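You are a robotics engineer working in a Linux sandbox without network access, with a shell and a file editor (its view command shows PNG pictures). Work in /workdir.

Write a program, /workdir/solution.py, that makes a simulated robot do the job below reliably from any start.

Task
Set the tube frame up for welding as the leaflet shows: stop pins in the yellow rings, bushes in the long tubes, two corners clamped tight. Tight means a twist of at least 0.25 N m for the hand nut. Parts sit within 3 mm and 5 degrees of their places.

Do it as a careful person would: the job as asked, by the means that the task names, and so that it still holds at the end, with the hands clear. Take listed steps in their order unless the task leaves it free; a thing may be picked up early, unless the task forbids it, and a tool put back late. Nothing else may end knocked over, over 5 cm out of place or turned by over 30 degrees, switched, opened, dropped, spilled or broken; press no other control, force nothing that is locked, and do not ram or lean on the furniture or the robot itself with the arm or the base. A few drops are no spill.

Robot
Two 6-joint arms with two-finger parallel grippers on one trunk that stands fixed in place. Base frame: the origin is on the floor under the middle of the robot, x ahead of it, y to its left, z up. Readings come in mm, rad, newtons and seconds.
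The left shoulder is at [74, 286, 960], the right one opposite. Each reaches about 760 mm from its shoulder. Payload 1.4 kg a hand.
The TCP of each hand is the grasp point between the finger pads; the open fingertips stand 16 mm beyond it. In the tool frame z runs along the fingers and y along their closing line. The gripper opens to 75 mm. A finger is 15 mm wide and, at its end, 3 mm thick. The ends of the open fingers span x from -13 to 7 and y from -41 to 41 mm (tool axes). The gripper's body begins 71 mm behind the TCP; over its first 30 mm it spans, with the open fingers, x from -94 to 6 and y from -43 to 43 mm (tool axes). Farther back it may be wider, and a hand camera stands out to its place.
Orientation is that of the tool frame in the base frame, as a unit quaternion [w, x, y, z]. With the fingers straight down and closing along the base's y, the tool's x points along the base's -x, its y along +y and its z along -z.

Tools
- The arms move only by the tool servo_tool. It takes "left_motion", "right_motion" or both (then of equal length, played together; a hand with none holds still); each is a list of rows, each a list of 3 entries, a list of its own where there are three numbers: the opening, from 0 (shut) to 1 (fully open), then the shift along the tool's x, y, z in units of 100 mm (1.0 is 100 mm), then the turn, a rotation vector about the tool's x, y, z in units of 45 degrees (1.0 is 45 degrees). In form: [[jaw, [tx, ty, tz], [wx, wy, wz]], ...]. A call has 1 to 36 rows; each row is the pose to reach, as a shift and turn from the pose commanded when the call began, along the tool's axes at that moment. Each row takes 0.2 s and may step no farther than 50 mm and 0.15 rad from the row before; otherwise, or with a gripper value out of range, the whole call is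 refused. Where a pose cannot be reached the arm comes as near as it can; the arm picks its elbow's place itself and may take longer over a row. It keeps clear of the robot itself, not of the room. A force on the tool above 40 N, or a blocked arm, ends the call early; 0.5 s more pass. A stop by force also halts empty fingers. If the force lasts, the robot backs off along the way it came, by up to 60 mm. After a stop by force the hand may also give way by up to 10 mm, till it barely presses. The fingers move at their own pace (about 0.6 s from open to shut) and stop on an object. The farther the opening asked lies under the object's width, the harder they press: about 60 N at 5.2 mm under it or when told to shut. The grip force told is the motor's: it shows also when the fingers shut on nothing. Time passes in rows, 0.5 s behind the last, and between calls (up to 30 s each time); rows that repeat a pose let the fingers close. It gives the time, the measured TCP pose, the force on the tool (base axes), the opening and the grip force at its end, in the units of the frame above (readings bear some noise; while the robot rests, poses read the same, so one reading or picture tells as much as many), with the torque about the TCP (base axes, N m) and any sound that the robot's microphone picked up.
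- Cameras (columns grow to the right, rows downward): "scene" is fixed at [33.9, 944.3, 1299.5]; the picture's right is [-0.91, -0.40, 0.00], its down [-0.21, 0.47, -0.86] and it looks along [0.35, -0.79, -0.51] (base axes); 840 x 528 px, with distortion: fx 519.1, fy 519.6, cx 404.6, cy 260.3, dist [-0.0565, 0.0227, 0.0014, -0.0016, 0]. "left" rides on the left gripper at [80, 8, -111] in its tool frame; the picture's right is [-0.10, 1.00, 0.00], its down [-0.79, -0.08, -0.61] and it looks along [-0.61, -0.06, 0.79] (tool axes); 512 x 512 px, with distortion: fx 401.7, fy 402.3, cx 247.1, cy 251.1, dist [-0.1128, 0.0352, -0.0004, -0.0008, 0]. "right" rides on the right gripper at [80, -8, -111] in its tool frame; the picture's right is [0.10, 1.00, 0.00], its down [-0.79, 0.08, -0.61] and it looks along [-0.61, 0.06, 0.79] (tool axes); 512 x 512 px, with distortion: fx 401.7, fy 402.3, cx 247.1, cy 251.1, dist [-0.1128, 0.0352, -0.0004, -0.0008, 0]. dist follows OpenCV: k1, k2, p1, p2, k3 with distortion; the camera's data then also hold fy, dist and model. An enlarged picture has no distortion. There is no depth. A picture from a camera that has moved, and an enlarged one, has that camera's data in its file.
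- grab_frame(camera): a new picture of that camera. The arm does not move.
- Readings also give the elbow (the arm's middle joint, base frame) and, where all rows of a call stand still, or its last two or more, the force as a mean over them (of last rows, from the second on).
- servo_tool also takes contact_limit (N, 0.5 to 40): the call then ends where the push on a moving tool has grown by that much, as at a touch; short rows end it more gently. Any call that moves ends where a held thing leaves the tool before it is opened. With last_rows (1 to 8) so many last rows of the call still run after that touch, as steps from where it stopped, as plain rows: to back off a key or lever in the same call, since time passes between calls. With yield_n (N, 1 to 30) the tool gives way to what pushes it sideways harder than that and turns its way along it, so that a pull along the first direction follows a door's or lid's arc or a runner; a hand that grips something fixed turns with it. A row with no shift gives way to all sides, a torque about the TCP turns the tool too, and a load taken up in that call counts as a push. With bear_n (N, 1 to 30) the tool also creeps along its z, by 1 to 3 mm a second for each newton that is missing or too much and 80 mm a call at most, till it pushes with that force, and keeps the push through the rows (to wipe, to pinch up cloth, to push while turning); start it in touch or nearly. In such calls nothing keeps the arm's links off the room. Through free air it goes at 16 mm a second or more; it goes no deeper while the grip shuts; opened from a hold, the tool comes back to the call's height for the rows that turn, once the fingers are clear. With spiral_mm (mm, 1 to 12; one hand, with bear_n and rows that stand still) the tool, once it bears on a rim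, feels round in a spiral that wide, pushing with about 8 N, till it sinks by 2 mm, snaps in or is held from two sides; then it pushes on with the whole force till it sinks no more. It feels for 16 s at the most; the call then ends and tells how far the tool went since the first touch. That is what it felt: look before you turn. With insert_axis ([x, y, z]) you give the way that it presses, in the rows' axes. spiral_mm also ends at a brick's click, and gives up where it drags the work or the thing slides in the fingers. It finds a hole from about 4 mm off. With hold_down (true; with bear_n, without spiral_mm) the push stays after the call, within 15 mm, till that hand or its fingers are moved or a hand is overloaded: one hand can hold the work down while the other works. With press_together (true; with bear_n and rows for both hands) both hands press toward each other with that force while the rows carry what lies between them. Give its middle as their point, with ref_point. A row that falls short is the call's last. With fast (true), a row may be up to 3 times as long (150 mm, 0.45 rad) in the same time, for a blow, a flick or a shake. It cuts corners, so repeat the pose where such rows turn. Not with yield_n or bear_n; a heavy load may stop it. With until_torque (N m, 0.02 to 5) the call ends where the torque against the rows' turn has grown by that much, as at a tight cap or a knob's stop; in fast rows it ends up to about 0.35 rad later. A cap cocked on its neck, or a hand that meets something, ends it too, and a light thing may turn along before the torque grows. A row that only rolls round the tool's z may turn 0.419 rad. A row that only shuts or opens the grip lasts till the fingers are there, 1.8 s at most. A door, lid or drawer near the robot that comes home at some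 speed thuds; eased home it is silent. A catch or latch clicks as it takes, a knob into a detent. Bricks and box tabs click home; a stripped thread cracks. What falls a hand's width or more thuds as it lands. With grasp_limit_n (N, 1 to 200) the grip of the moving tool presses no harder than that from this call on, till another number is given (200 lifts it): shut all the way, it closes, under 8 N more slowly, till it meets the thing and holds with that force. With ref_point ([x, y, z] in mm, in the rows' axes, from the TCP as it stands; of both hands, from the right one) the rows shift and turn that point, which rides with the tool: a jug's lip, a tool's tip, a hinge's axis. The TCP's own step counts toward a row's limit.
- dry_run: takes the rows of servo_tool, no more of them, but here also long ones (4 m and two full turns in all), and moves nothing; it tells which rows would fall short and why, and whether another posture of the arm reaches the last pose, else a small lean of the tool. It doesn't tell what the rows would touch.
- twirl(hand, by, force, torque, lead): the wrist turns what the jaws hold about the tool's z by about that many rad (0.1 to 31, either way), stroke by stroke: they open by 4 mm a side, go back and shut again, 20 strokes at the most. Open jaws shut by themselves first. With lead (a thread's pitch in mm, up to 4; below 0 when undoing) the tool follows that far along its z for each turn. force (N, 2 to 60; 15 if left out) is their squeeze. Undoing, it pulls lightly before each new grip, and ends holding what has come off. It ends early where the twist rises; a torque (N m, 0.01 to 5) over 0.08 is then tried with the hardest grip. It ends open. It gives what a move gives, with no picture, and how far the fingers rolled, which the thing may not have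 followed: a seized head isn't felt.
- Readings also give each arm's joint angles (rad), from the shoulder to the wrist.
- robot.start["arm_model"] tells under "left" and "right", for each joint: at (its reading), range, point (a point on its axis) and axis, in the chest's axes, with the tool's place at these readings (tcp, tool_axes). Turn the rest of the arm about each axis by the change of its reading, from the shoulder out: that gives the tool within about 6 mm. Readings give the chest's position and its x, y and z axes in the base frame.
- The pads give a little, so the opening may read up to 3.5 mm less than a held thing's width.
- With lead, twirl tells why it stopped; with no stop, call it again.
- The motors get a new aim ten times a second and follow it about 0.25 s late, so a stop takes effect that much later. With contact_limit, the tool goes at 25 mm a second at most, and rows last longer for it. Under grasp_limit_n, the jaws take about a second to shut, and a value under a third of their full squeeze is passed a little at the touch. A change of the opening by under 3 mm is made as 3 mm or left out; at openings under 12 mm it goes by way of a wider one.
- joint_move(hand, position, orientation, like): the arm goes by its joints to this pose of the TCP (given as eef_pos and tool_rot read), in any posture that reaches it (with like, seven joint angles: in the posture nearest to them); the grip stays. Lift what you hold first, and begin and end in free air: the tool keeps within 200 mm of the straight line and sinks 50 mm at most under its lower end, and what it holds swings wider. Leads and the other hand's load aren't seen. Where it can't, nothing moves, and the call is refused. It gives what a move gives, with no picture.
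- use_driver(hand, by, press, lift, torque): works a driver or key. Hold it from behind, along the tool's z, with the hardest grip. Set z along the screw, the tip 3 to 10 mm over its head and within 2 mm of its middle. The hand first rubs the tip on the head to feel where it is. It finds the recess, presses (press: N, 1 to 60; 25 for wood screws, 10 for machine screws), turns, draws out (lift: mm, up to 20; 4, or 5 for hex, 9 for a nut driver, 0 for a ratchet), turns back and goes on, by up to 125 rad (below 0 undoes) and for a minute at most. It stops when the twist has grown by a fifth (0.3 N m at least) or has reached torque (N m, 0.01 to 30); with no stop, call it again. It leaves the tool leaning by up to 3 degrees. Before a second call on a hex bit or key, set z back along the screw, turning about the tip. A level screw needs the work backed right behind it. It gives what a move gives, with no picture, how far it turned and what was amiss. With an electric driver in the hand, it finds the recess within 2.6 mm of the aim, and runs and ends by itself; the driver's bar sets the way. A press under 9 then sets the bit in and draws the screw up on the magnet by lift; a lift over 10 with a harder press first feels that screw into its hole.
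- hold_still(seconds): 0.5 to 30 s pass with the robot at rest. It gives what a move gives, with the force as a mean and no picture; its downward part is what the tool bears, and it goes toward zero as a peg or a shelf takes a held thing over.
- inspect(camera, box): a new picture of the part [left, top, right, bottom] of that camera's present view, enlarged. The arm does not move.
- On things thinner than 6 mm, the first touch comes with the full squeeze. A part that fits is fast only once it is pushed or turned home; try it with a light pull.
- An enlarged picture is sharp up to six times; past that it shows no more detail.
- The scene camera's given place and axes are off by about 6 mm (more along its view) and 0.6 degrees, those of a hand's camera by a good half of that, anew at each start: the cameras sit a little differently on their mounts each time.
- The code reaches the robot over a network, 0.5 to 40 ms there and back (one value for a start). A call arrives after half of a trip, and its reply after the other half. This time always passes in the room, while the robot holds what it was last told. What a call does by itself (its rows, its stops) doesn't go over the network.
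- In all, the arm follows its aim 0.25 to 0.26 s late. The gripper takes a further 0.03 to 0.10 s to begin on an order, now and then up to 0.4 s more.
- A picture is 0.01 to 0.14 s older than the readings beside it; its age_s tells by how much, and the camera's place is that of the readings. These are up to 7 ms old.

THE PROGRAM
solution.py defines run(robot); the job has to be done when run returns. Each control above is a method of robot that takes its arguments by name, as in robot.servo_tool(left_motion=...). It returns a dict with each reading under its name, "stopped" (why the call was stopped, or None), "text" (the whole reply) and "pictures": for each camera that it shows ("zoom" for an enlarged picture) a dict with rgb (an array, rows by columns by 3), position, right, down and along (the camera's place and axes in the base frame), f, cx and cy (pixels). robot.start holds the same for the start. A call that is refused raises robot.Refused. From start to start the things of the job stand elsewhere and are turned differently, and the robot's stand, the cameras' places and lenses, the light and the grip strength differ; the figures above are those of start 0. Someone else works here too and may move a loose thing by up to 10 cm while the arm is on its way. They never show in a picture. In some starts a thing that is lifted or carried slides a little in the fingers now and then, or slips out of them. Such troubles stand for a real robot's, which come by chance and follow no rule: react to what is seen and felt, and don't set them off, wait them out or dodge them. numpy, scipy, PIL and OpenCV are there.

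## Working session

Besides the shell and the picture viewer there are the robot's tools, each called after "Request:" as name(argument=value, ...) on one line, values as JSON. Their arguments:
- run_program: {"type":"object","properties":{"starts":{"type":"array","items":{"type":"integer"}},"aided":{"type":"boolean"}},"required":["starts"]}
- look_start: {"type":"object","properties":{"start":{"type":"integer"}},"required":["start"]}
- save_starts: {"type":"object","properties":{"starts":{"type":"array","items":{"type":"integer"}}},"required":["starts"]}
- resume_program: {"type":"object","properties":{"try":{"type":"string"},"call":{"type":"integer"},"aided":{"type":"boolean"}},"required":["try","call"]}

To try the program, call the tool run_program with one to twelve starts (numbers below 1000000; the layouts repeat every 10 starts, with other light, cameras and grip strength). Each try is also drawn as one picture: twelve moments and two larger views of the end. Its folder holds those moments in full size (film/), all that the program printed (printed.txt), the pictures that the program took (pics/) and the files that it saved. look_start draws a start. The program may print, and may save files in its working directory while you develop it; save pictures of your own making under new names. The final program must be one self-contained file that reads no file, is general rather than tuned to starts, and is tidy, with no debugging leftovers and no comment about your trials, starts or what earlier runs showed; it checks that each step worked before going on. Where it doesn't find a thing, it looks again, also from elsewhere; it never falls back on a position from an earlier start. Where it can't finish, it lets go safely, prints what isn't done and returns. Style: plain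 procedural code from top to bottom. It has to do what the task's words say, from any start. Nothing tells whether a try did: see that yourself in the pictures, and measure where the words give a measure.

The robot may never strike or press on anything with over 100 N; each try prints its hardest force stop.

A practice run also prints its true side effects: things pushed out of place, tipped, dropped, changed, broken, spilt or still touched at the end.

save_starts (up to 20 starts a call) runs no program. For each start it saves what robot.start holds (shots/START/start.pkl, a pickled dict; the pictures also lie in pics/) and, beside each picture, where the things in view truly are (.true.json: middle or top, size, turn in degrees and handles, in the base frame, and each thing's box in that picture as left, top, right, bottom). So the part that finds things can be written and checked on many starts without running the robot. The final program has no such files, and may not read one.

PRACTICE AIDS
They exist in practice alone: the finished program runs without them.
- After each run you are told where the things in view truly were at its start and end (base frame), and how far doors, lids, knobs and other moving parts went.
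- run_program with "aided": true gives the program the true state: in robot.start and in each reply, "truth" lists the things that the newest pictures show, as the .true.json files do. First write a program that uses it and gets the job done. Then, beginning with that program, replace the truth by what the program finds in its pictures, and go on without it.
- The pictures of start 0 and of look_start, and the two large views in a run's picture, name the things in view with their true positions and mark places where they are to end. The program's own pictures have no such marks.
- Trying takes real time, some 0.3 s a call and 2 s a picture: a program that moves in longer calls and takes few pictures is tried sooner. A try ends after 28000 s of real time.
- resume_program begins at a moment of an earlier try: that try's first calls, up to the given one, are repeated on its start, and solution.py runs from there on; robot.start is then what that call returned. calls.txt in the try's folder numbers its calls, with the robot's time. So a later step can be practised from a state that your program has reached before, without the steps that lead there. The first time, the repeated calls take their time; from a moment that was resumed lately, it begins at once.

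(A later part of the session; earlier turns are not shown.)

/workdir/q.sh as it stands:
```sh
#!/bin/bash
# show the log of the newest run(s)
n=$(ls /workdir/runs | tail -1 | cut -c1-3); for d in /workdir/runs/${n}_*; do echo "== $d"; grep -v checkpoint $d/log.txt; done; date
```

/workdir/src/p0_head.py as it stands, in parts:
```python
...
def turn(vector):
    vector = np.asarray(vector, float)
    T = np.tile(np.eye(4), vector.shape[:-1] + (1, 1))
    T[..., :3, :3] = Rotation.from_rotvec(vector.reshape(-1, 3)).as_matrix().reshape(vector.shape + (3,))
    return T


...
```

```bash
cd /workdir; awk 'NR%6==1' /tmp/mon.txt; ./q.sh | grep -E '==|MISHAP|NO MOVE|Error|REPLY|left 1|right 1' | tr -s ' ' | cut -c1-190; for d in runs/018*; do tail -1 $d/log.txt; done
```

```text
08:49:41 Mem: 3984 350 3580 13 275 3634 0.09 0.09 0.03 2/126 3962 4
08:52:41 Mem: 3984 1386 2477 13 342 2598 0.92 0.30 0.10 1/158 4076 28
08:55:42 Mem: 3984 2081 1770 13 355 1903 3.66 1.79 0.69 1/158 4130 28
08:58:42 Mem: 3984 2258 1617 13 333 1726 1.45 1.71 0.87 2/156 4185 28
09:01:42 Mem: 3984 2250 1648 13 309 1733 0.64 1.28 0.86 2/157 4240 28
09:04:42 Mem: 3984 1610 2287 13 311 2373 0.56 0.98 0.82 2/149 4305 21
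09:07:42 Mem: 3984 1609 2315 13 284 2374 0.32 0.70 0.74 1/149 4369 20
09:10:43 Mem: 3984 1611 2333 13 266 2373 0.31 0.51 0.65 2/145 4423 20
09:13:43 Mem: 3984 1293 2617 13 300 2691 0.66 0.57 0.64 2/143 4488 17
09:16:43 Mem: 3984 1272 2676 13 263 2712 0.33 0.51 0.61 2/142 4542 16
09:19:43 Mem: 3984 1277 2713 13 220 2706 0.42 0.49 0.59 2/142 4598 16
09:22:43 Mem: 3984 1282 2703 13 226 2702 0.49 0.47 0.56 2/141 4652 16
09:25:44 Mem: 3984 1285 2705 13 221 2699 0.55 0.44 0.52 4/143 4709 16
09:28:44 Mem: 3984 1283 2718 13 210 2701 0.63 0.49 0.53 1/143 4763 16
09:31:44 Mem: 3984 1282 2716 13 214 2702 0.40 0.45 0.51 2/141 4817 16
09:34:44 Mem: 3984 1299 2699 13 214 2685 0.24 0.33 0.45 2/140 4871 16
09:37:44 Mem: 3984 962 3026 13 223 3021 0.31 0.31 0.42 1/139 4928 13
09:40:44 Mem: 3984 952 3055 13 202 3032 0.25 0.23 0.36 2/137 4992 12
09:43:45 Mem: 3984 951 3060 13 193 3033 0.08 0.17 0.31 1/136 5046 12
09:46:45 Mem: 3984 935 3091 13 164 3049 0.08 0.14 0.27 2/135 5100 12
09:49:45 Mem: 3984 937 3091 13 159 3047 0.29 0.20 0.27 2/136 5155 12
09:52:45 Mem: 3984 944 3082 13 164 3040 0.14 0.18 0.25 1/136 5209 12
09:55:45 Mem: 3984 947 3080 13 161 3037 0.10 0.14 0.22 2/135 5263 12
09:58:45 Mem: 3984 949 3076 13 165 3035 0.29 0.21 0.23 1/135 5318 12
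10:01:46 Mem: 3984 949 3077 13 162 3034 0.05 0.14 0.19 3/136 5373 12
10:04:46 Mem: 3984 949 3076 13 165 3035 0.15 0.16 0.18 3/136 5427 12
10:07:46 Mem: 3984 951 3073 13 166 3032 0.09 0.16 0.17 1/134 5481 12
10:10:46 Mem: 3984 951 3075 13 164 3033 0.03 0.11 0.15 1/135 5536 12
10:13:46 Mem: 3984 972 3056 13 158 3012 0.12 0.13 0.15 1/135 5590 12
10:16:47 Mem: 3984 967 3066 13 148 3017 0.01 0.07 0.12 1/134 5644 12
10:19:47 Mem: 3984 965 3070 13 146 3019 0.00 0.03 0.09 1/136 5700 12
10:22:47 Mem: 3984 659 3369 13 158 3325 0.10 0.05 0.09 2/130 5764 8
10:25:47 Mem: 3984 653 3379 13 150 3330 0.02 0.03 0.08 1/129 5818 8
10:28:47 Mem: 3984 647 3391 13 139 3336 0.07 0.06 0.08 2/129 5872 8
== /workdir/runs/018_start21
[150 314s 58:19] MISHAP a pin is not where it was
[672 1387s 21:19] MISHAP a pin is not where it was
[1534 3230s 12:16] MOVE long tube [ 33.39 290.71] [75. 0.] right 1.0 [19/0>20/0 gaps [8, 8]]
[1623 3374s 18:33] MOVE bush [ 216.83 -365.49] [75.34 -1.49] right 1.7 [30/0>29/0 gaps [8, 8]]
[1722 3486s 24:08] MISHAP a bush would not go in
[1734 3503s 24:53] MOVE bush [ 217.47 -368.04] [75.34 -1.49] right 1.7 [35/0>35/0 gaps [8, 8]]
[2007 4025s 39:17] REPLY right joints allow a turn about the tool's z of: [2.793, -1.222] | stopped in row 6 (right hand): the torque grew by the amount asked; the commanded pose is now the 
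[2015 4036s 39:36] NUT right 110.0 -75.0 (0.9950192821203808, np.float64(1.0)) [-49.68 100.1 71.76] 72.42 0.08
[2043 4113s 41:09] NUT right 110.0 -75.0 (0.9634605016698395, np.float64(1.0)) [-49.77 100.13 68.97] 68.92 0.88
[2072 4194s 42:48] NUT right 110.0 -75.0 (0.9193393087409228, np.float64(1.0)) [-49.86 100.16 65.52] 65.97 59.98
[2093 4256s 44:13] REPLY right joints allow a turn about the tool's z of: [2.269, -1.92] | stopped in row 11 (right hand): the torque grew by the amount asked; the commanded pose is now the 
== /workdir/runs/018_start23
[44 77s 53:07] left 10 0.28 [-0. 0.64 0. 0.47 0.85 5.36] [-0.84 -1.4 2.38]
[120 278s 58:09] MISHAP a pin is not where it was
[177 378s 00:31] MOVE pin [ 172.63 -192.75] [ 100. -100.] right 1.6 [35/0>35/0 gaps [8, 8]]
[228 444s 01:53] NO MOVE pin [array([194.2 , -95.42, -22.32])]
[251 480s 02:35] MOVE long tube [-21.21 290.93] [75. 0.] left 1.4 [29/0>29/0 gaps [8, 8]]
[287 539s 03:52] NO MOVE short tube [array([ 71.36, 496.92, -21.61])]
[308 576s 04:40] MISHAP a bush is not where it was
[309 578s 04:42] REPLY right joints allow a turn about the tool's z of: [1.92, -2.094] | stops so far: 1, the hardest at 40 N | stopped in row 4 (right hand): the force on the tool passed it
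 raise RuntimeError(f'a {kind} is not where it was')
RuntimeError: a bush is not where it was
 raise RuntimeError(f"the {hand} arm stopped: {reply['stopped']}")
RuntimeError: the right arm stopped: stopped in row 4 (right hand): the force on the tool passed its limit at 40 N (the readings are from after the stop); the commanded pose is now the measu
== /workdir/runs/018_start24
[45 78s 52:34] left 10 0.31 [ 0. 1.16 0.38 1.71 0.87 -3.67] [-1.17 0.78 -5.03]
[183 356s 59:34] MOVE pin [-138.74 -369.09] [-100. 100.] right 1.4 [29/0>29/0 gaps [8, 8]]
[404 636s 05:37] MISHAP a pin would not go in
[521 766s 08:36] MISHAP a pin would not go in
[1012 1831s 34:27] NO MOVE pin [array([139.01, -96.79, -22.17])]
[1152 2048s 40:14] MOVE bar [ -62.42 -276.98] [ 50. -100.] right 1.7 [29/0>29/0 gaps [8, 5]]
[1201 2113s 42:10] MOVE washer [-112.96 -294.2 ] [ 50. -100.] right 1.3 [29/0>30/0 gaps [8, 8]]
[1335 2286s 49:01] MISHAP a nut would not go in
[1450 2431s 54:35] MISHAP a nut would not go in
[1566 2573s 00:34] MISHAP a nut would not go in
[1692 2729s 08:10] MISHAP a nut would not go in
[1828 2904s 19:17] MISHAP a nut would not go in
[1832 2913s 19:53] REPLY right joints allow a turn about the tool's z of: [1.396, -2.618] | stopped in row 3 (right hand): the held thing left the tool; the commanded pose is now the measure
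 raise RuntimeError(f'a {kind} would not go in')
RuntimeError: a nut would not go in
 raise RuntimeError(f"the {hand} arm stopped: {reply['stopped']}")
RuntimeError: the right arm stopped: stopped in row 3 (right hand): the held thing left the tool; the commanded pose is now the measured one
== /workdir/runs/018_start25
[184 357s 59:46] MOVE pin [ 204.01 -286.85] [ 100. -100.] right 1.3 [29/0>29/0 gaps [8, 8]]
[206 385s 00:22] MOVE pin [ -96.33 -477.28] [-100. 100.] right 1.4 [29/0>29/0 gaps [8, 8]]
[271 500s 02:42] MOVE pin [ 16.21 -238.58] [100. 100.] left 1.5 [29/0>29/0 gaps [8, 8]]
[328 584s 04:23] NO MOVE long tube [array([-25.3 , 198.46, -21.54])]
[336 598s 04:39] REPLY left joints allow a turn about the tool's z of: [1.745, -2.443] | stopped in row 4 (left hand): the held thing left the tool; the commanded pose is now the measured on
[336 598s 04:39] MISHAP the left arm stopped: stopped in row 4 (left hand): the held thing left the tool; the commanded pose is now the measured one
[398 702s 06:55] MOVE bush [-135.1 -393.53] [71.17 0.02] right 1.8 [34/0>35/0 gaps [8, 8]]
[419 736s 07:42] MOVE bar [ -64.89 -223.58] [ 50. -100.] right 1.1 [19/0>20/0 gaps [8, 5]]
[457 782s 08:54] MOVE bar [-159.95 -144.2 ] [-50. 100.] left 1.4 [0/0>0/0 gaps [5, 5]]
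[490 842s 10:12] REPLY right hand out of reach, approached as far as the arm can: row 1 (row 1: joint 4 at its end (1 is at the shoulder); short by 4.0 mm and 0.017 rad) | right joints allow
[587 962s 12:58] REPLY right hand out of reach, approached as far as the arm can: row 1 (row 1: joint 4 at its end (1 is at the shoulder); short by 5.0 mm and 0.017 rad) | right joints allow
== /workdir/runs/018_start27
[299 502s 02:59] MISHAP a pin would not go in
[302 509s 03:07] REPLY right joints allow a turn about the tool's z of: [0.0, -0.175] | stops so far: 1, the hardest at 40 N | stopped in row 17 (right hand): the force on the tool passed it
 raise RuntimeError(f'a {kind} would not go in')
RuntimeError: a pin would not go in
 raise RuntimeError(f"the {hand} arm stopped: {reply['stopped']}")
RuntimeError: the right arm stopped: stopped in row 17 (right hand): the force on the tool passed its limit at 40 N (the readings are from after the stop); the commanded pose is now the meas
== /workdir/runs/018_start28
[44 77s 52:32] left 10 0.45 [ 0. 0.52 0.19 3.51 1.32 -1.22] [-1.37 0.13 1.38]
[130 292s 58:03] REPLY right joints allow a turn about the tool's z of: [1.571, -2.618] | stopped in row 6 (right hand): the held thing left the tool; the commanded pose is now the measured 
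[130 292s 58:03] MISHAP the right arm stopped: stopped in row 6 (right hand): the held thing left the tool; the commanded pose is now the measured one
[298 533s 03:30] MISHAP a pin would not go in
[337 586s 04:32] MOVE pin [ -33.44 -480.9 ] [-100. 100.] right 1.5 [29/0>29/0 gaps [8, 8]]
[339 590s 04:36] MISHAP a pin is not where it was
[356 625s 05:27] MOVE pin [-178.1 -440.19] [-100. 100.] right 1.4 [29/0>29/0 gaps [8, 8]]
[377 659s 06:07] MOVE pin [ -31.24 -480.22] [ 100. -100.] right 1.7 [34/0>35/0 gaps [8, 8]]
[495 793s 09:16] MISHAP a pin would not go in
[509 812s 09:43] MOVE pin [ -32.15 -485. ] [ 100. -100.] right 1.7 [34/0>35/0 gaps [8, 8]]
[954 1703s 32:29] NO MOVE pin [array([222.16, 132.23, 11.65])]
[1034 1836s 36:11] NO MOVE short tube [array([ 68.19, 479.51, -21.67])]
[1061 1886s 37:35] REPLY right joints allow a turn about the tool's z of: [2.094, -1.92] | stops so far: 1, the hardest at 40 N | stopped in row 11 (right hand): the force on the tool passed
[1061 1886s 37:35] MISHAP the right arm stopped: stopped in row 11 (right hand): the force on the tool passed its limit at 40 N (the readings are from after the stop); the commanded pose is 
[1062 1888s 37:38] REPLY right joints allow a turn about the tool's z of: [2.094, -1.92] | stops so far: 2, the hardest at 40 N | stopped in row 9 (right hand): the force on the tool passed 
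 raise RuntimeError(f"the {hand} arm stopped: {reply['stopped']}")
RuntimeError: the right arm stopped: stopped in row 11 (right hand): the force on the tool passed its limit at 40 N (the readings are from after the stop); the commanded pose is now the meas
 raise RuntimeError(f"the {hand} arm stopped: {reply['stopped']}")
RuntimeError: the right arm stopped: stopped in row 9 (right hand): the force on the tool passed its limit at 40 N (the readings are from after the stop); the commanded pose is now the measu
[2102 4271s 44:35] checkpoint end
[309 578s 04:42] checkpoint end
[1832 2913s 19:53] checkpoint end
[589 964s 13:00] checkpoint end
[302 509s 03:07] checkpoint end
[1062 1888s 37:38] checkpoint end
```

```bash
cd /workdir; pkill -f mon.txt; cat > v.sh <<'E'
#!/bin/bash
# v.sh run start lo hi [exclude-regex]
awk -v lo=$3 -v hi=$4 '/^\[/{c=substr($1,2)+0; if(c>=lo&&c<=hi){$2="";$3="";print}}' /workdir/runs/$(printf %03d $1)_start$2/log.txt | grep -v -E "checkpoint|${5:-zzzz}" | sed 's/np.float64//; s/\([0-9]\.[0-9][0-9]\)[0-9]*/\1/g; s/[a-z]* joints allow a turn[^|]*//' | tr -s ' ' | cut -c1-${6:-140}
E
chmod +x v.sh; ./v.sh 18 21 1955 2102 'trim|sight'; echo; ./v.sh 18 21 0 1955 'trim|sight|dip|pushed|closed|grip|seated|MISS'
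```

```text
[1956 NUT right 80.0 -105.0 (0.86, (1.0)) [ 50.47 -100.08 67.59] 67.57 1.16
[1960 stroke 38.3 182.32 False [ 0.06 -0.55 -0.15 0.09 0.64 1.22] [-0.19 -0.47 0.08] [ 0.03 0.39 -0.02]
[1967 stroke 38.3 180.46 False [-0.01 -0.81 0.15 -0.13 0.3 1.46] [-0.12 -1.06 0.05] [ 0.39 1.96 -0.18]
[1974 stroke 38.3 180.82 False [ 0.06 -0.55 -0.31 0.31 0.72 1.22] [-0.13 -0.51 0.04] [-0. 0.59 -0.58]
[1980 stroke 38.3 180.43 False [-0.04 -0.95 0.25 -0.15 0.77 1.62] [-0.14 -1.11 0.02] [ 0.53 2.36 -0.62]
[1986 NUT right 80.0 -105.0 (0.89, (1.0)) [ 50.39 -100.11 65.09] 64.59 1.49
[1990 stroke 38.3 182.9 False [ 0.02 -0.44 -0.04 -0.14 0.31 1.23] [-0.08 -0.48 0.04] [-0.14 0.13 0.77]
[1996 stroke 38.3 180.39 False [ 0.07 -0.78 -0.17 0.19 0.57 1.32] [-0.19 -0.83 0.05] [-0.04 2.19 -1.17]
[2002 stroke 38.3 180.94 False [ 0.08 -0.9 0.12 0.11 0.84 2.1 ] [-0.1 -0.7 0.02] [ 0.49 1.35 -0.93]
[2007 REPLY | stopped in row 6 (right hand): the torque grew by the amount asked; the commanded pose is now the measured one
[2007 stroke 38.3 181.42 True [0. 0. 0. 0. 0. 0.] [-0.17 -0.06 -0.06] [-1.47 -1.29 -0.44]
[2008 twist 3 -0.29 [-0.21 0.74 -0.83 -0.06 -0.1 2.85] [-0.22 -0.5 0.39]
[2009 twist 6 -1.42 [-0.47 0.63 -0.72 -0.4 -0.45 4.43] [-0.18 -0.45 0.67]
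[2010 twist 9 -4.24 [-0.55 0.43 -0.57 -0.86 -0.75 4.53] [-0.05 -0.38 0.73]
[2015 NUT right 110.0 -75.0 (0.99, (1.0)) [-49.68 100.1 71.76] 72.42 0.08
[2019 stroke 38.3 139.84 False [ 0.14 -0.84 0.03 -0.02 -0.28 1.21] [-0.26 0.08 0.06] [ 0.9 -1.43 -1.26]
[2025 stroke 38.3 179.64 False [ 0.03 -0.6 0.09 -0.29 -0.09 0.72] [-0.35 0.27 0.05] [ 0.89 -1.59 0.01]
[2031 stroke 38.3 179.93 False [ 0.01 -0.59 0.11 -0.34 -0.08 0.61] [-0.35 0.31 0.05] [ 0.81 -1.47 0.12]
[2037 stroke 38.3 179.75 False [ 0.19 -0.61 -0.11 -0.01 0.13 0.89] [-0.36 0.28 0.05] [ 1.09 -2.18 -0.7 ]
[2043 NUT right 110.0 -75.0 (0.96, (1.0)) [-49.77 100.13 68.97] 68.92 0.88
[2048 stroke 38.3 180.64 False [ 0.15 -0.51 -0.07 -0.27 0.22 1.15] [-0.11 0. 0.06] [ 0.69 -2.15 -0.21]
[2054 stroke 38.3 179.59 False [ 0.24 -0.48 -0.03 -0.36 0.13 1.19] [-0.07 -0.05 0.03] [ 1.19 -3. 0.06]
[2060 stroke 38.3 179.66 False [ 0.12 -0.39 -0.22 -0.11 0.23 0.87] [-0.36 0.35 0.07] [ 0.71 -1.89 -0.08]
[2066 stroke 38.3 180.06 False [ 0.18 -0.59 -0.05 -0.07 0.23 1.95] [ 0.06 -0.32 0.06] [ 0.97 -2.13 -0.55]
[2072 NUT right 110.0 -75.0 (0.91, (1.0)) [-49.86 100.16 65.52] 65.97 59.98
[2076 stroke 38.3 180.84 False [ 0.02 -0.25 -0.59 0.2 0.36 1.67] [ 0.19 -0.47 0.05] [-0. -1.22 -0.78]
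[2082 stroke 38.3 180.52 False [ 0.03 -0.43 -0.28 0.02 0.72 1.91] [ 0.14 -0.54 0.05] [ 0.07 0.19 -0.27]
[2088 stroke 38.3 181.08 False [-0.05 -0.38 -0.2 -0.14 0.54 1.98] [ 0.36 -0.72 0. ] [-0.27 0.35 0.12]
[2093 REPLY | stopped in row 11 (right hand): the torque grew by the amount asked; the commanded pose is now the measured one
[2093 stroke 38.3 181.11 True [0. 0. 0. 0. 0. 0.] [-0.15 -0.31 -0.06] [-0.7 -1.22 -0.33]
[2094 twist 3 -0.33 [-0.38 0.03 -0.08 0.08 -0.02 3. ] [-0.05 -0.17 0.4 ]
[2095 twist 6 -1.12 [-0.59 0.06 -0.1 0.07 -0.06 4.99] [0.04 0.06 0.65]
[2096 twist 9 -3.52 [-0.65 0.08 -0.1 0.04 -0.1 5.53] [0.12 0.13 0.73]

[29 right 8 0.36 [-0. 0.88 0.14 -0.75 -1.52 -1.98] [-0.53 -0.63 -2. ]
[44 left 8 0.24 [ 0. 0.84 0.17 2.13 -0.32 3.83] [-2.83 1.62 -2.84]
[107 MOVE pin [-163.88 -126.08] [-100. -100.] right 0.0 [0/0>0/0 gaps [8, 8]]
[111 seen pin 0.96 [-0. -0. 0.] [ 0.55 1.41 -0.24]
[125 PUT pin 0.8 [ 0. -0. 0.] [ 0.58 0.06 -0.36]
[125 MOVE pin [161.36 67.69] [100. 100.] right 0.1 [0/0>0/0 gaps [8, 8]]
[127 seen pin 0.91 [0. 0. 0.] [-0.01 -0.05 -0.1 ]
[148 PUT pin 0.87 [0. 0. 0.] [-0.21 0.3 -0.79]
[148 MOVE pin [ -20.21 -316.26] [ -50. -150.] right 0.1 [0/0>0/0 gaps [8, 8]]
[150 seen pin 0.05 [ 0. -0. -0.] [ 9.24 -0.37 0.01]
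[150 MISHAP a pin is not where it was
[171 MOVE pin [ -69.46 -341.88] [ -50. -150.] right 0.1 [0/0>0/0 gaps [8, 8]]
[173 seen pin 0.83 [-0. 0. -0.] [-0.47 -1.76 -0.57]
[188 PUT pin 0.85 [-0. -0. -0.] [ 0.33 0.41 -0.52]
[188 MOVE pin [ 13.01 -460.74] [ 50. -150.] right 0.2 [0/0>0/0 gaps [8, 8]]
[191 seen pin 0.8 [-0. -0. -0.] [-0.56 -1.66 -0.47]
[215 PUT pin 0.63 [ 0. -0. -0.] [ 0.23 0.33 -0.93]
[215 MOVE pin [-134.83 -404.16] [ 100. -100.] right 0.2 [0/0>0/0 gaps [8, 8]]
[218 seen pin 0.96 [-0. 0. 0.] [ 0.29 -2.03 -0.78]
[240 PUT pin 0.82 [ 0. -0. -0.] [ 0.28 0.36 -1.23]
[240 MOVE pin [ 165.05 -493.93] [-100. 100.] right 2.2 [38/0>38/0 gaps [8, 8]]
[242 seen pin 0.96 [-0. -0. 0.] [ 0.32 -2.04 0.47]
[257 PUT pin 0.6 [ 0. -0. -0.] [-1.12 3.12 -1.81]
[257 MOVE pin [ -50.33 -258.85] [ -75. -275.] right 5.1 [0/0>0/0 gaps [8, 8]]
[260 seen pin 0.93 [-0. -0.16 0. ] [ 1.44 -1.72 -1.05]
[270 laid [-0.05 -0.62 -0.72 0.65 0.24 -0.36] [ 0.24 1.01 -0.57 0.4 0.6 -0.04]
[273 PUT pin 0.95 [-0. -0.06 -0. ] [-0.04 -3.9 -1.11]
[273 MOVE pin [ -75.04 -278.9 ] [-50. 150.] right 2.8 [49/0>-39/0 gaps [8, 8]]
[275 seen pin 0.87 [-0. 0.81 0. ] [ 1.26 -0.72 0.62]
[294 PUT pin 0.65 [-0. -0. -0.] [-0.1 -0.1 -0.92]
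[669 MOVE pin [-162.53 -643.31] [ -75. -475.] right 6.3 [-11/-9>-4/0 gaps [8, 8]]
[672 seen pin 0.03 [ 0. -0.19 0. ] [10.78 7.65 0.1 ]
[672 MISHAP a pin is not where it was
[1518 MOVE long tube [ -0.53 219.49] [-75. 0.] right 0.1 [0/0>0/0 gaps [8, 8]]
[1520 seen long tube 0.94 [-0. -0. -0.14] [ 1. -0.51 -0.4 ]
[1531 laid [ 1.24 1.52 -0.15 0.03 -0.04 0.18] [ 0.29 -0.21 0.42 -1.19 -1.45 0.42]
[1534 PUT long tube 0.95 [ 0. 0. -0.22] [ 1.97 -0.91 0.15]
[1534 MOVE long tube [ 33.39 290.71] [75. 0.] right 1.0 [19/0>20/0 gaps [8, 8]]
[1536 seen long tube 0.94 [-0. 0. 0.02] [ 0.6 0.02 -0.09]
[1547 laid [ 1.41 0.67 -0.75 0.28 -0.01 0.26] [ 0.16 0.06 -1.76 0.02 0.18 0.29]
[1550 PUT long tube 0.93 [ 0. -0. -0.21] [ 0.34 -1.49 0.21]
[1550 MOVE short tube [ 59.31 513.08] [ 0. 125.] left 0.3 [10/0>9/0 gaps [8, 8]]
[1553 seen short tube 0.94 [ 0. -0. -0.] [ 0.16 -0.24 -0.84]
[1567 laid [ 0.6 0.53 -0.37 -0.04 -0.07 0.04] [-0.14 -0.32 0.71 -1.29 0.44 -0.08]
[1570 PUT short tube 0.94 [-0. -0. -0.09] [-0.26 0.12 0.18]
[1570 MOVE short tube [119.82 366.85] [ 25. 225.] left 2.7 [0/0>0/0 gaps [8, 8]]
[1572 seen short tube 0.93 [-0. -0. 0.1] [-0.23 1.14 -0.84]
[1584 laid [-0.15 -1.29 -0.39 -0.53 -0.33 -0.14] [-0.03 0.12 -0.17 -0.03 0.96 0.05]
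[1587 PUT short tube 0.95 [0. 0. 0.25] [0.29 0.11 0.19]
[1587 MOVE short tube [ 25.29 225.11] [ -0. -125.] right 0.3 [10/0>9/0 gaps [8, 8]]
[1590 seen short tube 0.95 [ 0. -0. -0.2] [ 0.11 -1.4 -0.69]
[1601 laid [ 1.54 0.65 5.89 -0.53 -0.21 -0.33] [ 0.22 1.49 0.64 -2.14 -0.18 0.54]
[1604 PUT short tube 0.91 [-0. 0. 0.37] [ 2.76 -0.41 0.33]
[1604 MOVE bush [ -79.7 -196.58] [-73.03 -0.91] right 0.1 [0/0>0/0 gaps [8, 8]]
[1606 seen bush 0.94 [-0. -0. 0.] [ 0.3 -2.48 -0.52]
[1623 PUT bush 0.9 [-0. 0. 0.] [-1.29 0.61 -0.68]
[1623 MOVE bush [ 216.83 -365.49] [75.34 -1.49] right 1.7 [30/0>29/0 gaps [8, 8]]
[1625 seen bush 0.96 [-0. -0. 0.] [ 0.64 -2.55 -0.51]
[1722 MISHAP a bush would not go in
[1734 PUT bush 0.96 [-0. 0. 0.] [-4.34 4.57 0.08]
[1734 MOVE bush [ 217.47 -368.04] [75.34 -1.49] right 1.7 [35/0>35/0 gaps [8, 8]]
[1736 seen bush 0.96 [ 0. -0. 0.] [-2.95 5.79 0.06]
[1757 PUT bush 0.94 [-0. -0. -0.] [ 1.82 3.35 -1.33]
[1757 MOVE bar [ -7.45 -370.95] [ 50. -100.] right 0.5 [-10/0>-9/0 gaps [8, 8]]
[1760 seen bar 0.96 [-0. -0. -0.39] [-0.37 -1.73 0.12]
[1782 PUT bar 0.94 [ 0. 0. -0.03] [-0.63 -0.09 0.03]
[1782 MOVE bar [ 54.32 -552.75] [-50. 100.] right 4.0 [40/0>41/0 gaps [5, 8]]
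[1785 seen bar 0.95 [-0. -0. -0.31] [-2.79 -3.36 0.17]
[1811 PUT bar 0.82 [-0. 0. 0.28] [-2.3 -2.41 -0.03]
[1811 MOVE washer [ -20.17 -203.72] [ 50. -100.] right 0.1 [0/0>0/0 gaps [8, 8]]
[1814 seen washer 0.93 [0. 0. 0.] [ 0.52 -2.62 -1.06]
[1832 PUT washer 0.53 [-0. -0. 0.] [-0.61 -0.35 0.49]
[1832 MOVE washer [ -43.17 -518.71] [-50. 100.] right 0.3 [0/0>0/0 gaps [8, 8]]
[1835 seen washer 0.94 [-0. 0. 0.] [-0.96 -1.47 0.74]
[1854 PUT washer 0.46 [ 0. -0. -0.] [-0.69 -0.51 0.5 ]
[1854 MOVE nut [-149.57 -196.1 ] [ 50. -100.] right 0.1 [0/0>0/0 gaps [8, 8]]
[1856 seen nut 0.95 [-0. 0. 0.1] [ 1.12 -1.33 -0.92]
[1870 started -190.0 [ 0.09 -2.64 -1.41] [ 0.41 0.2 0.81 -1.55 -0.11 0.48] [0.02 0.63 0.02]
[1871 pulled [ 0.53 -1.3 0.79 0.36 -0.19 0.32] [ 0.38 -1.7 -1.67 1.91 -0.15 0.13]
[1875 PUT nut 0.86 [ 0. -0. 1.36] [-0.08 -0.22 -2.16]
[1875 MOVE nut [-154.41 -268.37] [-50. 100.] right 0.2 [0/0>0/0 gaps [8, 8]]
[1878 seen nut 0.95 [-0. 0. -0.18] [ 0.84 -1.75 -1.09]
[1919 started -190.0 [ 5.12 -4.45 -0.73] [ 0.09 0.14 1.34 -2.25 -1.39 0.17] [-0.93 1.03 0.01]
[1920 pulled [-0.84 -1.39 0.62 0.4 0.03 0.79] [ 0.01 -1.52 -2.25 2.32 -1.4 -0.66]
[1924 PUT nut 0.78 [-0. 0. 0.88] [-0.17 0.14 -2.58]
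[1926 NUT right 80.0 -105.0 (0.90, (1.0)) [ 50.63 -100.2 70.52] 72.84 58.71
[1930 stroke 38.3 169.56 False [ 0.27 -0.46 -0.28 0.12 0.77 1.55] [-0.06 -0.29 0.1 ] [-0.01 -1.38 -0.31]
[1937 stroke 38.3 180.51 False [ 0.2 -0.6 -0.19 0.19 0.65 1.64] [-0.15 -0.8 0.07] [ 0.71 1.3 -0.23]
[1944 stroke 38.3 180.87 False [ 0.08 -0.79 0.01 0.04 0.42 1.95] [-0.13 -1.03 0.03] [ 0.56 0.72 -0.98]
[1950 stroke 38.3 181.23 False [ 0.17 -0.75 -0.02 0.06 0.73 1.63] [-0.14 -0.67 0.06] [ 0.92 1.08 -0.59]
```

```bash
cd /workdir; ./v.sh 18 24 290 545 'trim|sight|closed|pushed' 120 | cut -d' ' -f2- | head -50; echo ...; ./v.sh 18 24 1010 1335 'trim|sight|closed|seated|grip|dip' 125
```

```text
dip [3.06 4.08 9.76] [ 1.71 -1.52 -9.7 -0.03 -1.61 1.18] [ 0.14 0.6 -0.09 0.08 0.31 -0.28]
PUT pin 0.84 [ 0. -0. 0.] [ 0.08 -0.25 0.06]
MOVE pin [-50. -50.] [ 50. 150.] left 0.2 [-10/0>-9/0 gaps [8, 8]]
seen pin 0.83 [-0. -0. -0.] [ 0.04 -0.18 -0.28]
grip 0.59 (0.78, (0.51)) [ 1.68 0.26 -1.69 -0.11 6.02 -0.01]
dip [-0.46 -1.86 6.36] [-0.88 -1.06 0.25 -0.16 0.15 -0.24] [-0.12 1.41 -0.06 -0.23 0.48 -0.02]
grip 0.87 (0.89, (0.55)) [ 0.49 0.18 -0.33 -0.17 1.99 -0.01]
MISS [ 1.43 -1.72 0. ] [ 1.48 -2.36 1.49]
dip [-0.35 -1.52 5.1 ] [-0.28 -2.19 1.63 0.39 -0.27 -0.28] [-0.12 1.32 -0.29 -0.17 0.06 0.04]
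grip 0.24 (0.87, (0.57)) [ 1.5 -0. -0.1 -0.15 1.78 -0. ]
MISS [ 1.63 -1.75 0. ] [ 1.69 -3. 2.93]
dip [-0.89 -2.26 5.95] [-0.4 -1.03 1.7 0.1 -0.43 -0.24] [-0.13 1.22 -0.21 -0.04 -0.02 -0.03]
grip 0.86 (0.85, (0.56)) [-0.12 -0.2 0.35 0.04 0.23 -0.01]
MISS [ 0.03 -1.27 0. ] [ 0.09 -2.38 2.58]
dip [-0.35 -1.62 4.02] [-0.82 -1.83 1.84 0.37 -0.78 -0.2 ] [-0.08 1.41 -0.47 0.04 0.34 0.02]
grip 0.85 (0.86, (0.56)) [ 0.27 0.56 -0.48 -0.27 0.54 0.01]
MISS [ 0.77 -1.47 0. ] [ 0.87 -2.83 3.22]
dip [-0.48 -1.72 5.17] [ 1.15 -0.62 1.55 0.1 -1.16 -0.38] [-0.17 1.11 -0.23 -0.35 0.04 -0.03]
grip 0.63 (0.78, (0.56)) [ 1.88 -0.84 -1.03 0.39 3.88 -0.04]
MISS [-0.03 -1.66 0. ] [ 0.07 -3.8 4.96]
dip [-0.74 -2.51 6.42] [-1.24 -3.7 1.91 1.18 -1.39 0.35] [-0.04 1.55 -0.9 0.66 0.23 0.16]
grip 0.59 (0.72, (0.60)) [ 0.69 1.06 -1. -0.16 0.43 0.04]
MISS [ 1.99 -1.63 0. ] [ 2.05 -4.24 6. ]
dip [-0.25 -1.6 6.63] [-0.5 0.59 2.72 -0.44 0.48 -0.48] [ 0.17 1.32 -0.74 0.17 0.46 0.03]
grip 0.53 (0.67, (0.59)) [ 1.55 -1.8 -1.41 0.27 2.39 -0.08]
MISS [-0.71 -1.99 0. ] [-0.49 -5.32 8.79]
dip [-0.78 -2.38 6.89] [-0.64 -2.05 2.92 0.23 0.49 -0.44] [ 0.09 1.16 -0.46 0.16 0.06 -0.06]
grip 0.38 (0.73, (0.60)) [ 0.7 1.83 -0.17 -0.09 2.01 0.07]
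MISS [ 0.87 -1.95 0. ] [ 1.07 -5.5 9.47]
dip [-1.43 -1.15 6.32] [-1.94 0.66 2.43 0.18 0.44 -0.46] [ 0.15 1.51 -0.62 0.22 0.22 0.04]
grip 0.5 (0.69, (0.58)) [ 1.39 -1.19 -0.99 0.11 1.54 -0.07]
MISS [-0.5 -2.3 0. ] [-0.35 -6.36 11.09]
dip [-0.51 -2.81 4.72] [-0.83 -2.8 2.52 0.11 0.16 -1.21] [ 0.01 1.36 0.03 -0.29 0.55 -0.12]
grip 0.47 (0.65, (0.59)) [ 0.75 1.56 -0.24 -0.28 1.97 0.13]
MISS [ 1.11 -1.95 -0. ] [ 1.47 -6.23 11.93]
MISHAP a pin would not go in
grip 0.26 (1.0, (0.56)) [-13.21 -1.52 5.9 -0.01 -24.21 0. ]
dip [-0.23 -2.34 5.95] [ 0.1 1.23 -3.48 -0.32 0.43 -0.1 ] [ 0.22 0.69 -0.07 -0.12 0.73 0.23]
seated [ 1.44 0.44 5.89 -0.19 0.43 -0.24] [ 0.12 0.49 0.02 -0.4 0.75 0.25]
PUT pin 0.86 [-0. -0. 0.] [-0.29 -0.13 -0.02]
MOVE pin [-49.96 -50.18] [ 50. 150.] left 0.2 [-9/0>-9/0 gaps [8, 8]]
seen pin 0.84 [ 0. -0. 0.] [-0.27 0.02 -0.46]
grip 0.44 (0.86, (0.53)) [ 0.82 -0.8 -2.31 0.19 5.25 0.03]
dip [-0.43 -0.81 1.84] [-1.57 0.99 -0.07 -0.09 -0.61 -0.05] [ 0.06 1.1 -0.04 -0.43 0.29 0.15]
grip 0.84 (0.85, (0.54)) [ 0.7 0.6 -0.22 0.18 1.67 0.02]
MISS [-0.05 -1.35 0. ] [-0.02 -1.77 0.98]
dip [-0.07 -3.26 6.48] [-0.03 -1.15 0.36 0.39 -0.71 -0.27] [-0.05 1.21 -0.48 0.17 0.36 0.17]
grip 0.73 (0.87, (0.54)) [ 0.2 0.55 -0.28 -0.1 0.44 0. ]
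MISS [ 1.83 -1.44 0. ] [ 1.87 -1.98 1.25]
dip [-0.33 -2.21 6.07] [-0.08 -2.11 0.53 0.33 -1.38 -0.07] [ 0.01 0.78 0.86 -0.85 0.23 0.09]
...
[1012 NO MOVE pin [array([139.01, -96.79, -22.17])]
[1012 MOVE long tube [-38.43 242.05] [-75. 0.] left 0.1 [0/0>0/0 gaps [8, 8]]
[1014 seen long tube 0.94 [-0. 0. -0.03] [ 0.18 0.52 -0.04]
[1028 laid [-1.25 2.71 1.15 -0.71 -0.45 -2.03] [ 0. -1.74 0.81 -0.14 -0.78 -1.18]
[1031 PUT long tube 0.95 [-0. 0. 1.88] [2.82 0.88 0.34]
[1031 MOVE long tube [ -7.98 295.49] [75. 0.] left 3.4 [30/0>32/12 gaps [8, 8]]
[1033 seen long tube 0.93 [ 0. -0. 0.17] [-0.77 0.09 0.11]
[1052 laid [-0.68 -0.85 -0.79 0.46 -0.19 -0.56] [-0.1 -0.76 -0.64 -2.24 0.05 0.46]
[1055 PUT long tube 0.93 [-0. -0. 0.43] [-0.18 0.43 0.14]
[1055 MOVE short tube [ 39.63 377.98] [ 0. 125.] left 0.5 [10/0>9/0 gaps [8, 8]]
[1057 seen short tube 0.95 [ 0. -0. 0.1] [-0.11 0.38 -0.32]
[1069 laid [-0.71 -0.2 -0.67 0.04 0.08 -0.01] [-0.04 0.14 0.33 -1.39 0.47 0.14]
[1072 PUT short tube 0.87 [-0. -0. -0.11] [-0.67 -0.22 0.23]
[1072 MOVE short tube [ 87.85 479.72] [-175. -125.] left 6.8 [47/0>47/0 gaps [8, 8]]
[1074 seen short tube 0.92 [ 0. -0. 0.12] [0.89 1.09 0.14]
[1088 laid [ 2.52 0.48 -0.06 0.18 0.01 0.67] [ 0.04 0.31 -0.09 -1.39 0.68 0.35]
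[1091 PUT short tube 0.94 [ 0. -0. -0.39] [ 0.09 -4.24 -0.46]
[1091 MOVE short tube [-174.91 -129.24] [ -0. -125.] right 0.6 [19/0>20/0 gaps [8, 8]]
[1096 seen short tube 0.95 [0. 0. 0.01] [ 0.19 1.6 -0.52]
[1107 laid [ 1.63 -1.84 18.26 -0.11 -0.48 -0.07] [-0.06 1.64 1.38 -3.87 0.6 0.3 ]
[1110 PUT short tube 0.48 [0. 0. 0.34] [ 0.82 -1.88 0.28]
[1110 MOVE bush [ -29.5 -369.43] [-72.18 0.88] right 0.5 [-9/0>-9/0 gaps [8, 8]]
[1112 seen bush 0.96 [ 0. -0. -0.] [ 0.4 -0.28 -0.06]
[1127 pushed [ 0.74 -0.3 3.34 1.2 0.52 0.17] [ 0.15 -0.15 1.13 -1.07 -0.46 0.17]
[1131 PUT bush 0.91 [-0. -0. 0.] [ 0.38 -0.27 -0.8 ]
[1131 MOVE bush [ -55.47 -441.92] [74.82 0.43] right 2.7 [43/0>44/0 gaps [8, 8]]
[1133 seen bush 0.96 [ 0. -0. 0.] [ 0.56 -1.25 -0.45]
[1148 pushed [ 1.32 0.05 6.25 -0.01 -0.34 0.6 ] [ 0.1 -0.12 0.52 -0.54 0.17 -0.14]
[1152 PUT bush 0.89 [-0. 0. 0.] [ 1.64 -0.17 -1.19]
[1152 MOVE bar [ -62.42 -276.98] [ 50. -100.] right 1.7 [29/0>29/0 gaps [8, 5]]
[1154 seen bar 0.83 [ 0. -0. -0.19] [ 0.22 0.37 -0.48]
[1168 pushed [-0.32 -0.07 16.11 -0.38 1.09 0.56] [ 0.12 -0.41 0.97 -2.11 -0.01 0.02]
[1172 PUT bar 0.74 [-0. -0. -1.11] [2.18 3.33 0.87]
[1172 MOVE bar [ 63.25 -517.09] [-50. 100.] right 2.4 [38/0>38/0 gaps [8, 8]]
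[1174 seen bar 0.96 [-0. -0. -0.02] [ 0.28 -0.06 -0.72]
[1197 pushed [ 0.36 -0.75 17.7 0.29 0.96 0.26] [ 0.2 0.01 -0.28 -1.49 -0.17 -0.04]
[1201 PUT bar 0.86 [ 0. 0. -0.27] [ 0.59 0.53 -0.13]
[1201 MOVE washer [-112.96 -294.2 ] [ 50. -100.] right 1.3 [29/0>30/0 gaps [8, 8]]
[1203 seen washer 0.88 [ 0. -0. -0.] [ 0.47 -0.5 -0.35]
[1221 pushed [ 0.99 0.64 10.46 0.14 -0.12 0.15] [ 0.1 0.86 1.54 -1.16 0.18 -0. ]
[1225 PUT washer 0.43 [0. 0. 0.] [11.09 4.55 0.42]
[1225 MOVE washer [-173.64 -354.9 ] [-50. 100.] right 2.1 [37/0>38/0 gaps [8, 8]]
[1227 seen washer 0.96 [-0. -0. 0.] [ 1.41 2.95 -0.88]
[1239 pushed [ 0.98 -0.3 0.73 0.18 0.04 0.12] [ 0.14 0.02 1.42 -0.86 0.27 0.09]
[1242 PUT washer 0.61 [-0. -0. 0.] [-0.87 -0.78 0.46]
[1242 MOVE nut [-114.16 -478.24] [ 50. -100.] right 3.7 [37/0>38/0 gaps [8, 8]]
[1245 seen nut 0.83 [-0. -0. -0.36] [ 0.83 0.32 -0.26]
[1260 pushed [ 0.74 0.1 -1.08 0.51 0.92 -2.4 ] [ 0.12 1.24 1.64 -1.94 0.15 -0.37]
[1261 MISS [-0.58 -1.75 0. ] [ 0.32 0.69 -0.99]
[1267 pushed [-0.32 -0.13 -1.41 0.87 0.46 -0.19] [ 0.26 1.21 1.83 -2.28 0.05 0.02]
[1268 MISS [-1.13 -3.08 0. ] [ 0.35 0.63 -1.48]
[1273 pushed [ 7.7 -4.57 1.39 1.55 -1.02 -1.05] [ 0.05 1.32 1.7 -0.28 0.21 -0.18]
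[1274 MISS [ 9.94 11.61 0. ] [8.5 8.03 1.32]
[1282 pushed [ 5.04 -3.55 -0.76 -0.42 -2.22 -0.58] [ 0.1 1.17 1.1 -0.45 0.8 -0.25]
[1283 MISS [-0.22 -2.95 0. ] [ 0.54 -0.89 -0.69]
[1289 pushed [ 3.66 -3.14 -0.63 0.75 -0.51 -1.17] [ 0.21 1.08 1.91 -1.42 0.16 -0.14]
[1290 MISS [-0.83 -2.17 0. ] [-0.19 -0.53 -0.62]
[1296 pushed [ 2.15 -3. -0.41 0.77 -0.11 -0.96] [ 0.14 0.95 2.13 -2.6 -0.09 -0.26]
[1297 MISS [-0.86 -1.96 -0. ] [-0.56 -1.19 -0.3 ]
[1306 pushed [ 0.72 -3.57 -0.72 0.7 -0.3 -1.05] [ 0.22 0.87 1.81 -2.18 0.24 -0.13]
[1307 MISS [-1.06 -3.94 0. ] [-0.68 -2.98 -0.37]
[1314 pushed [ 9.19 -5.64 2.48 1.56 -2.53 -1.17] [-0.03 1.27 1.47 0.13 0.1 -0.14]
[1315 MISS [ 8.72 14.85 0. ] [5.35 6.5 2.84]
[1326 pushed [ 8.41 -4.37 -0.09 0.19 -2.32 -1.27] [-0.09 1.03 1.23 0.18 0.09 -0.18]
[1327 MISS [-0.57 -1.9 0. ] [-1.32 -3.87 0.67]
[1333 pushed [ 7.4 -3.28 -0.51 -0.3 -2.3 -1.14] [-0.08 1.07 1.59 -0.26 0.15 -0.15]
[1334 MISS [-2.24 -2.01 0. ] [-2.74 -3.35 0.45]
[1335 MISHAP a nut would not go in
```

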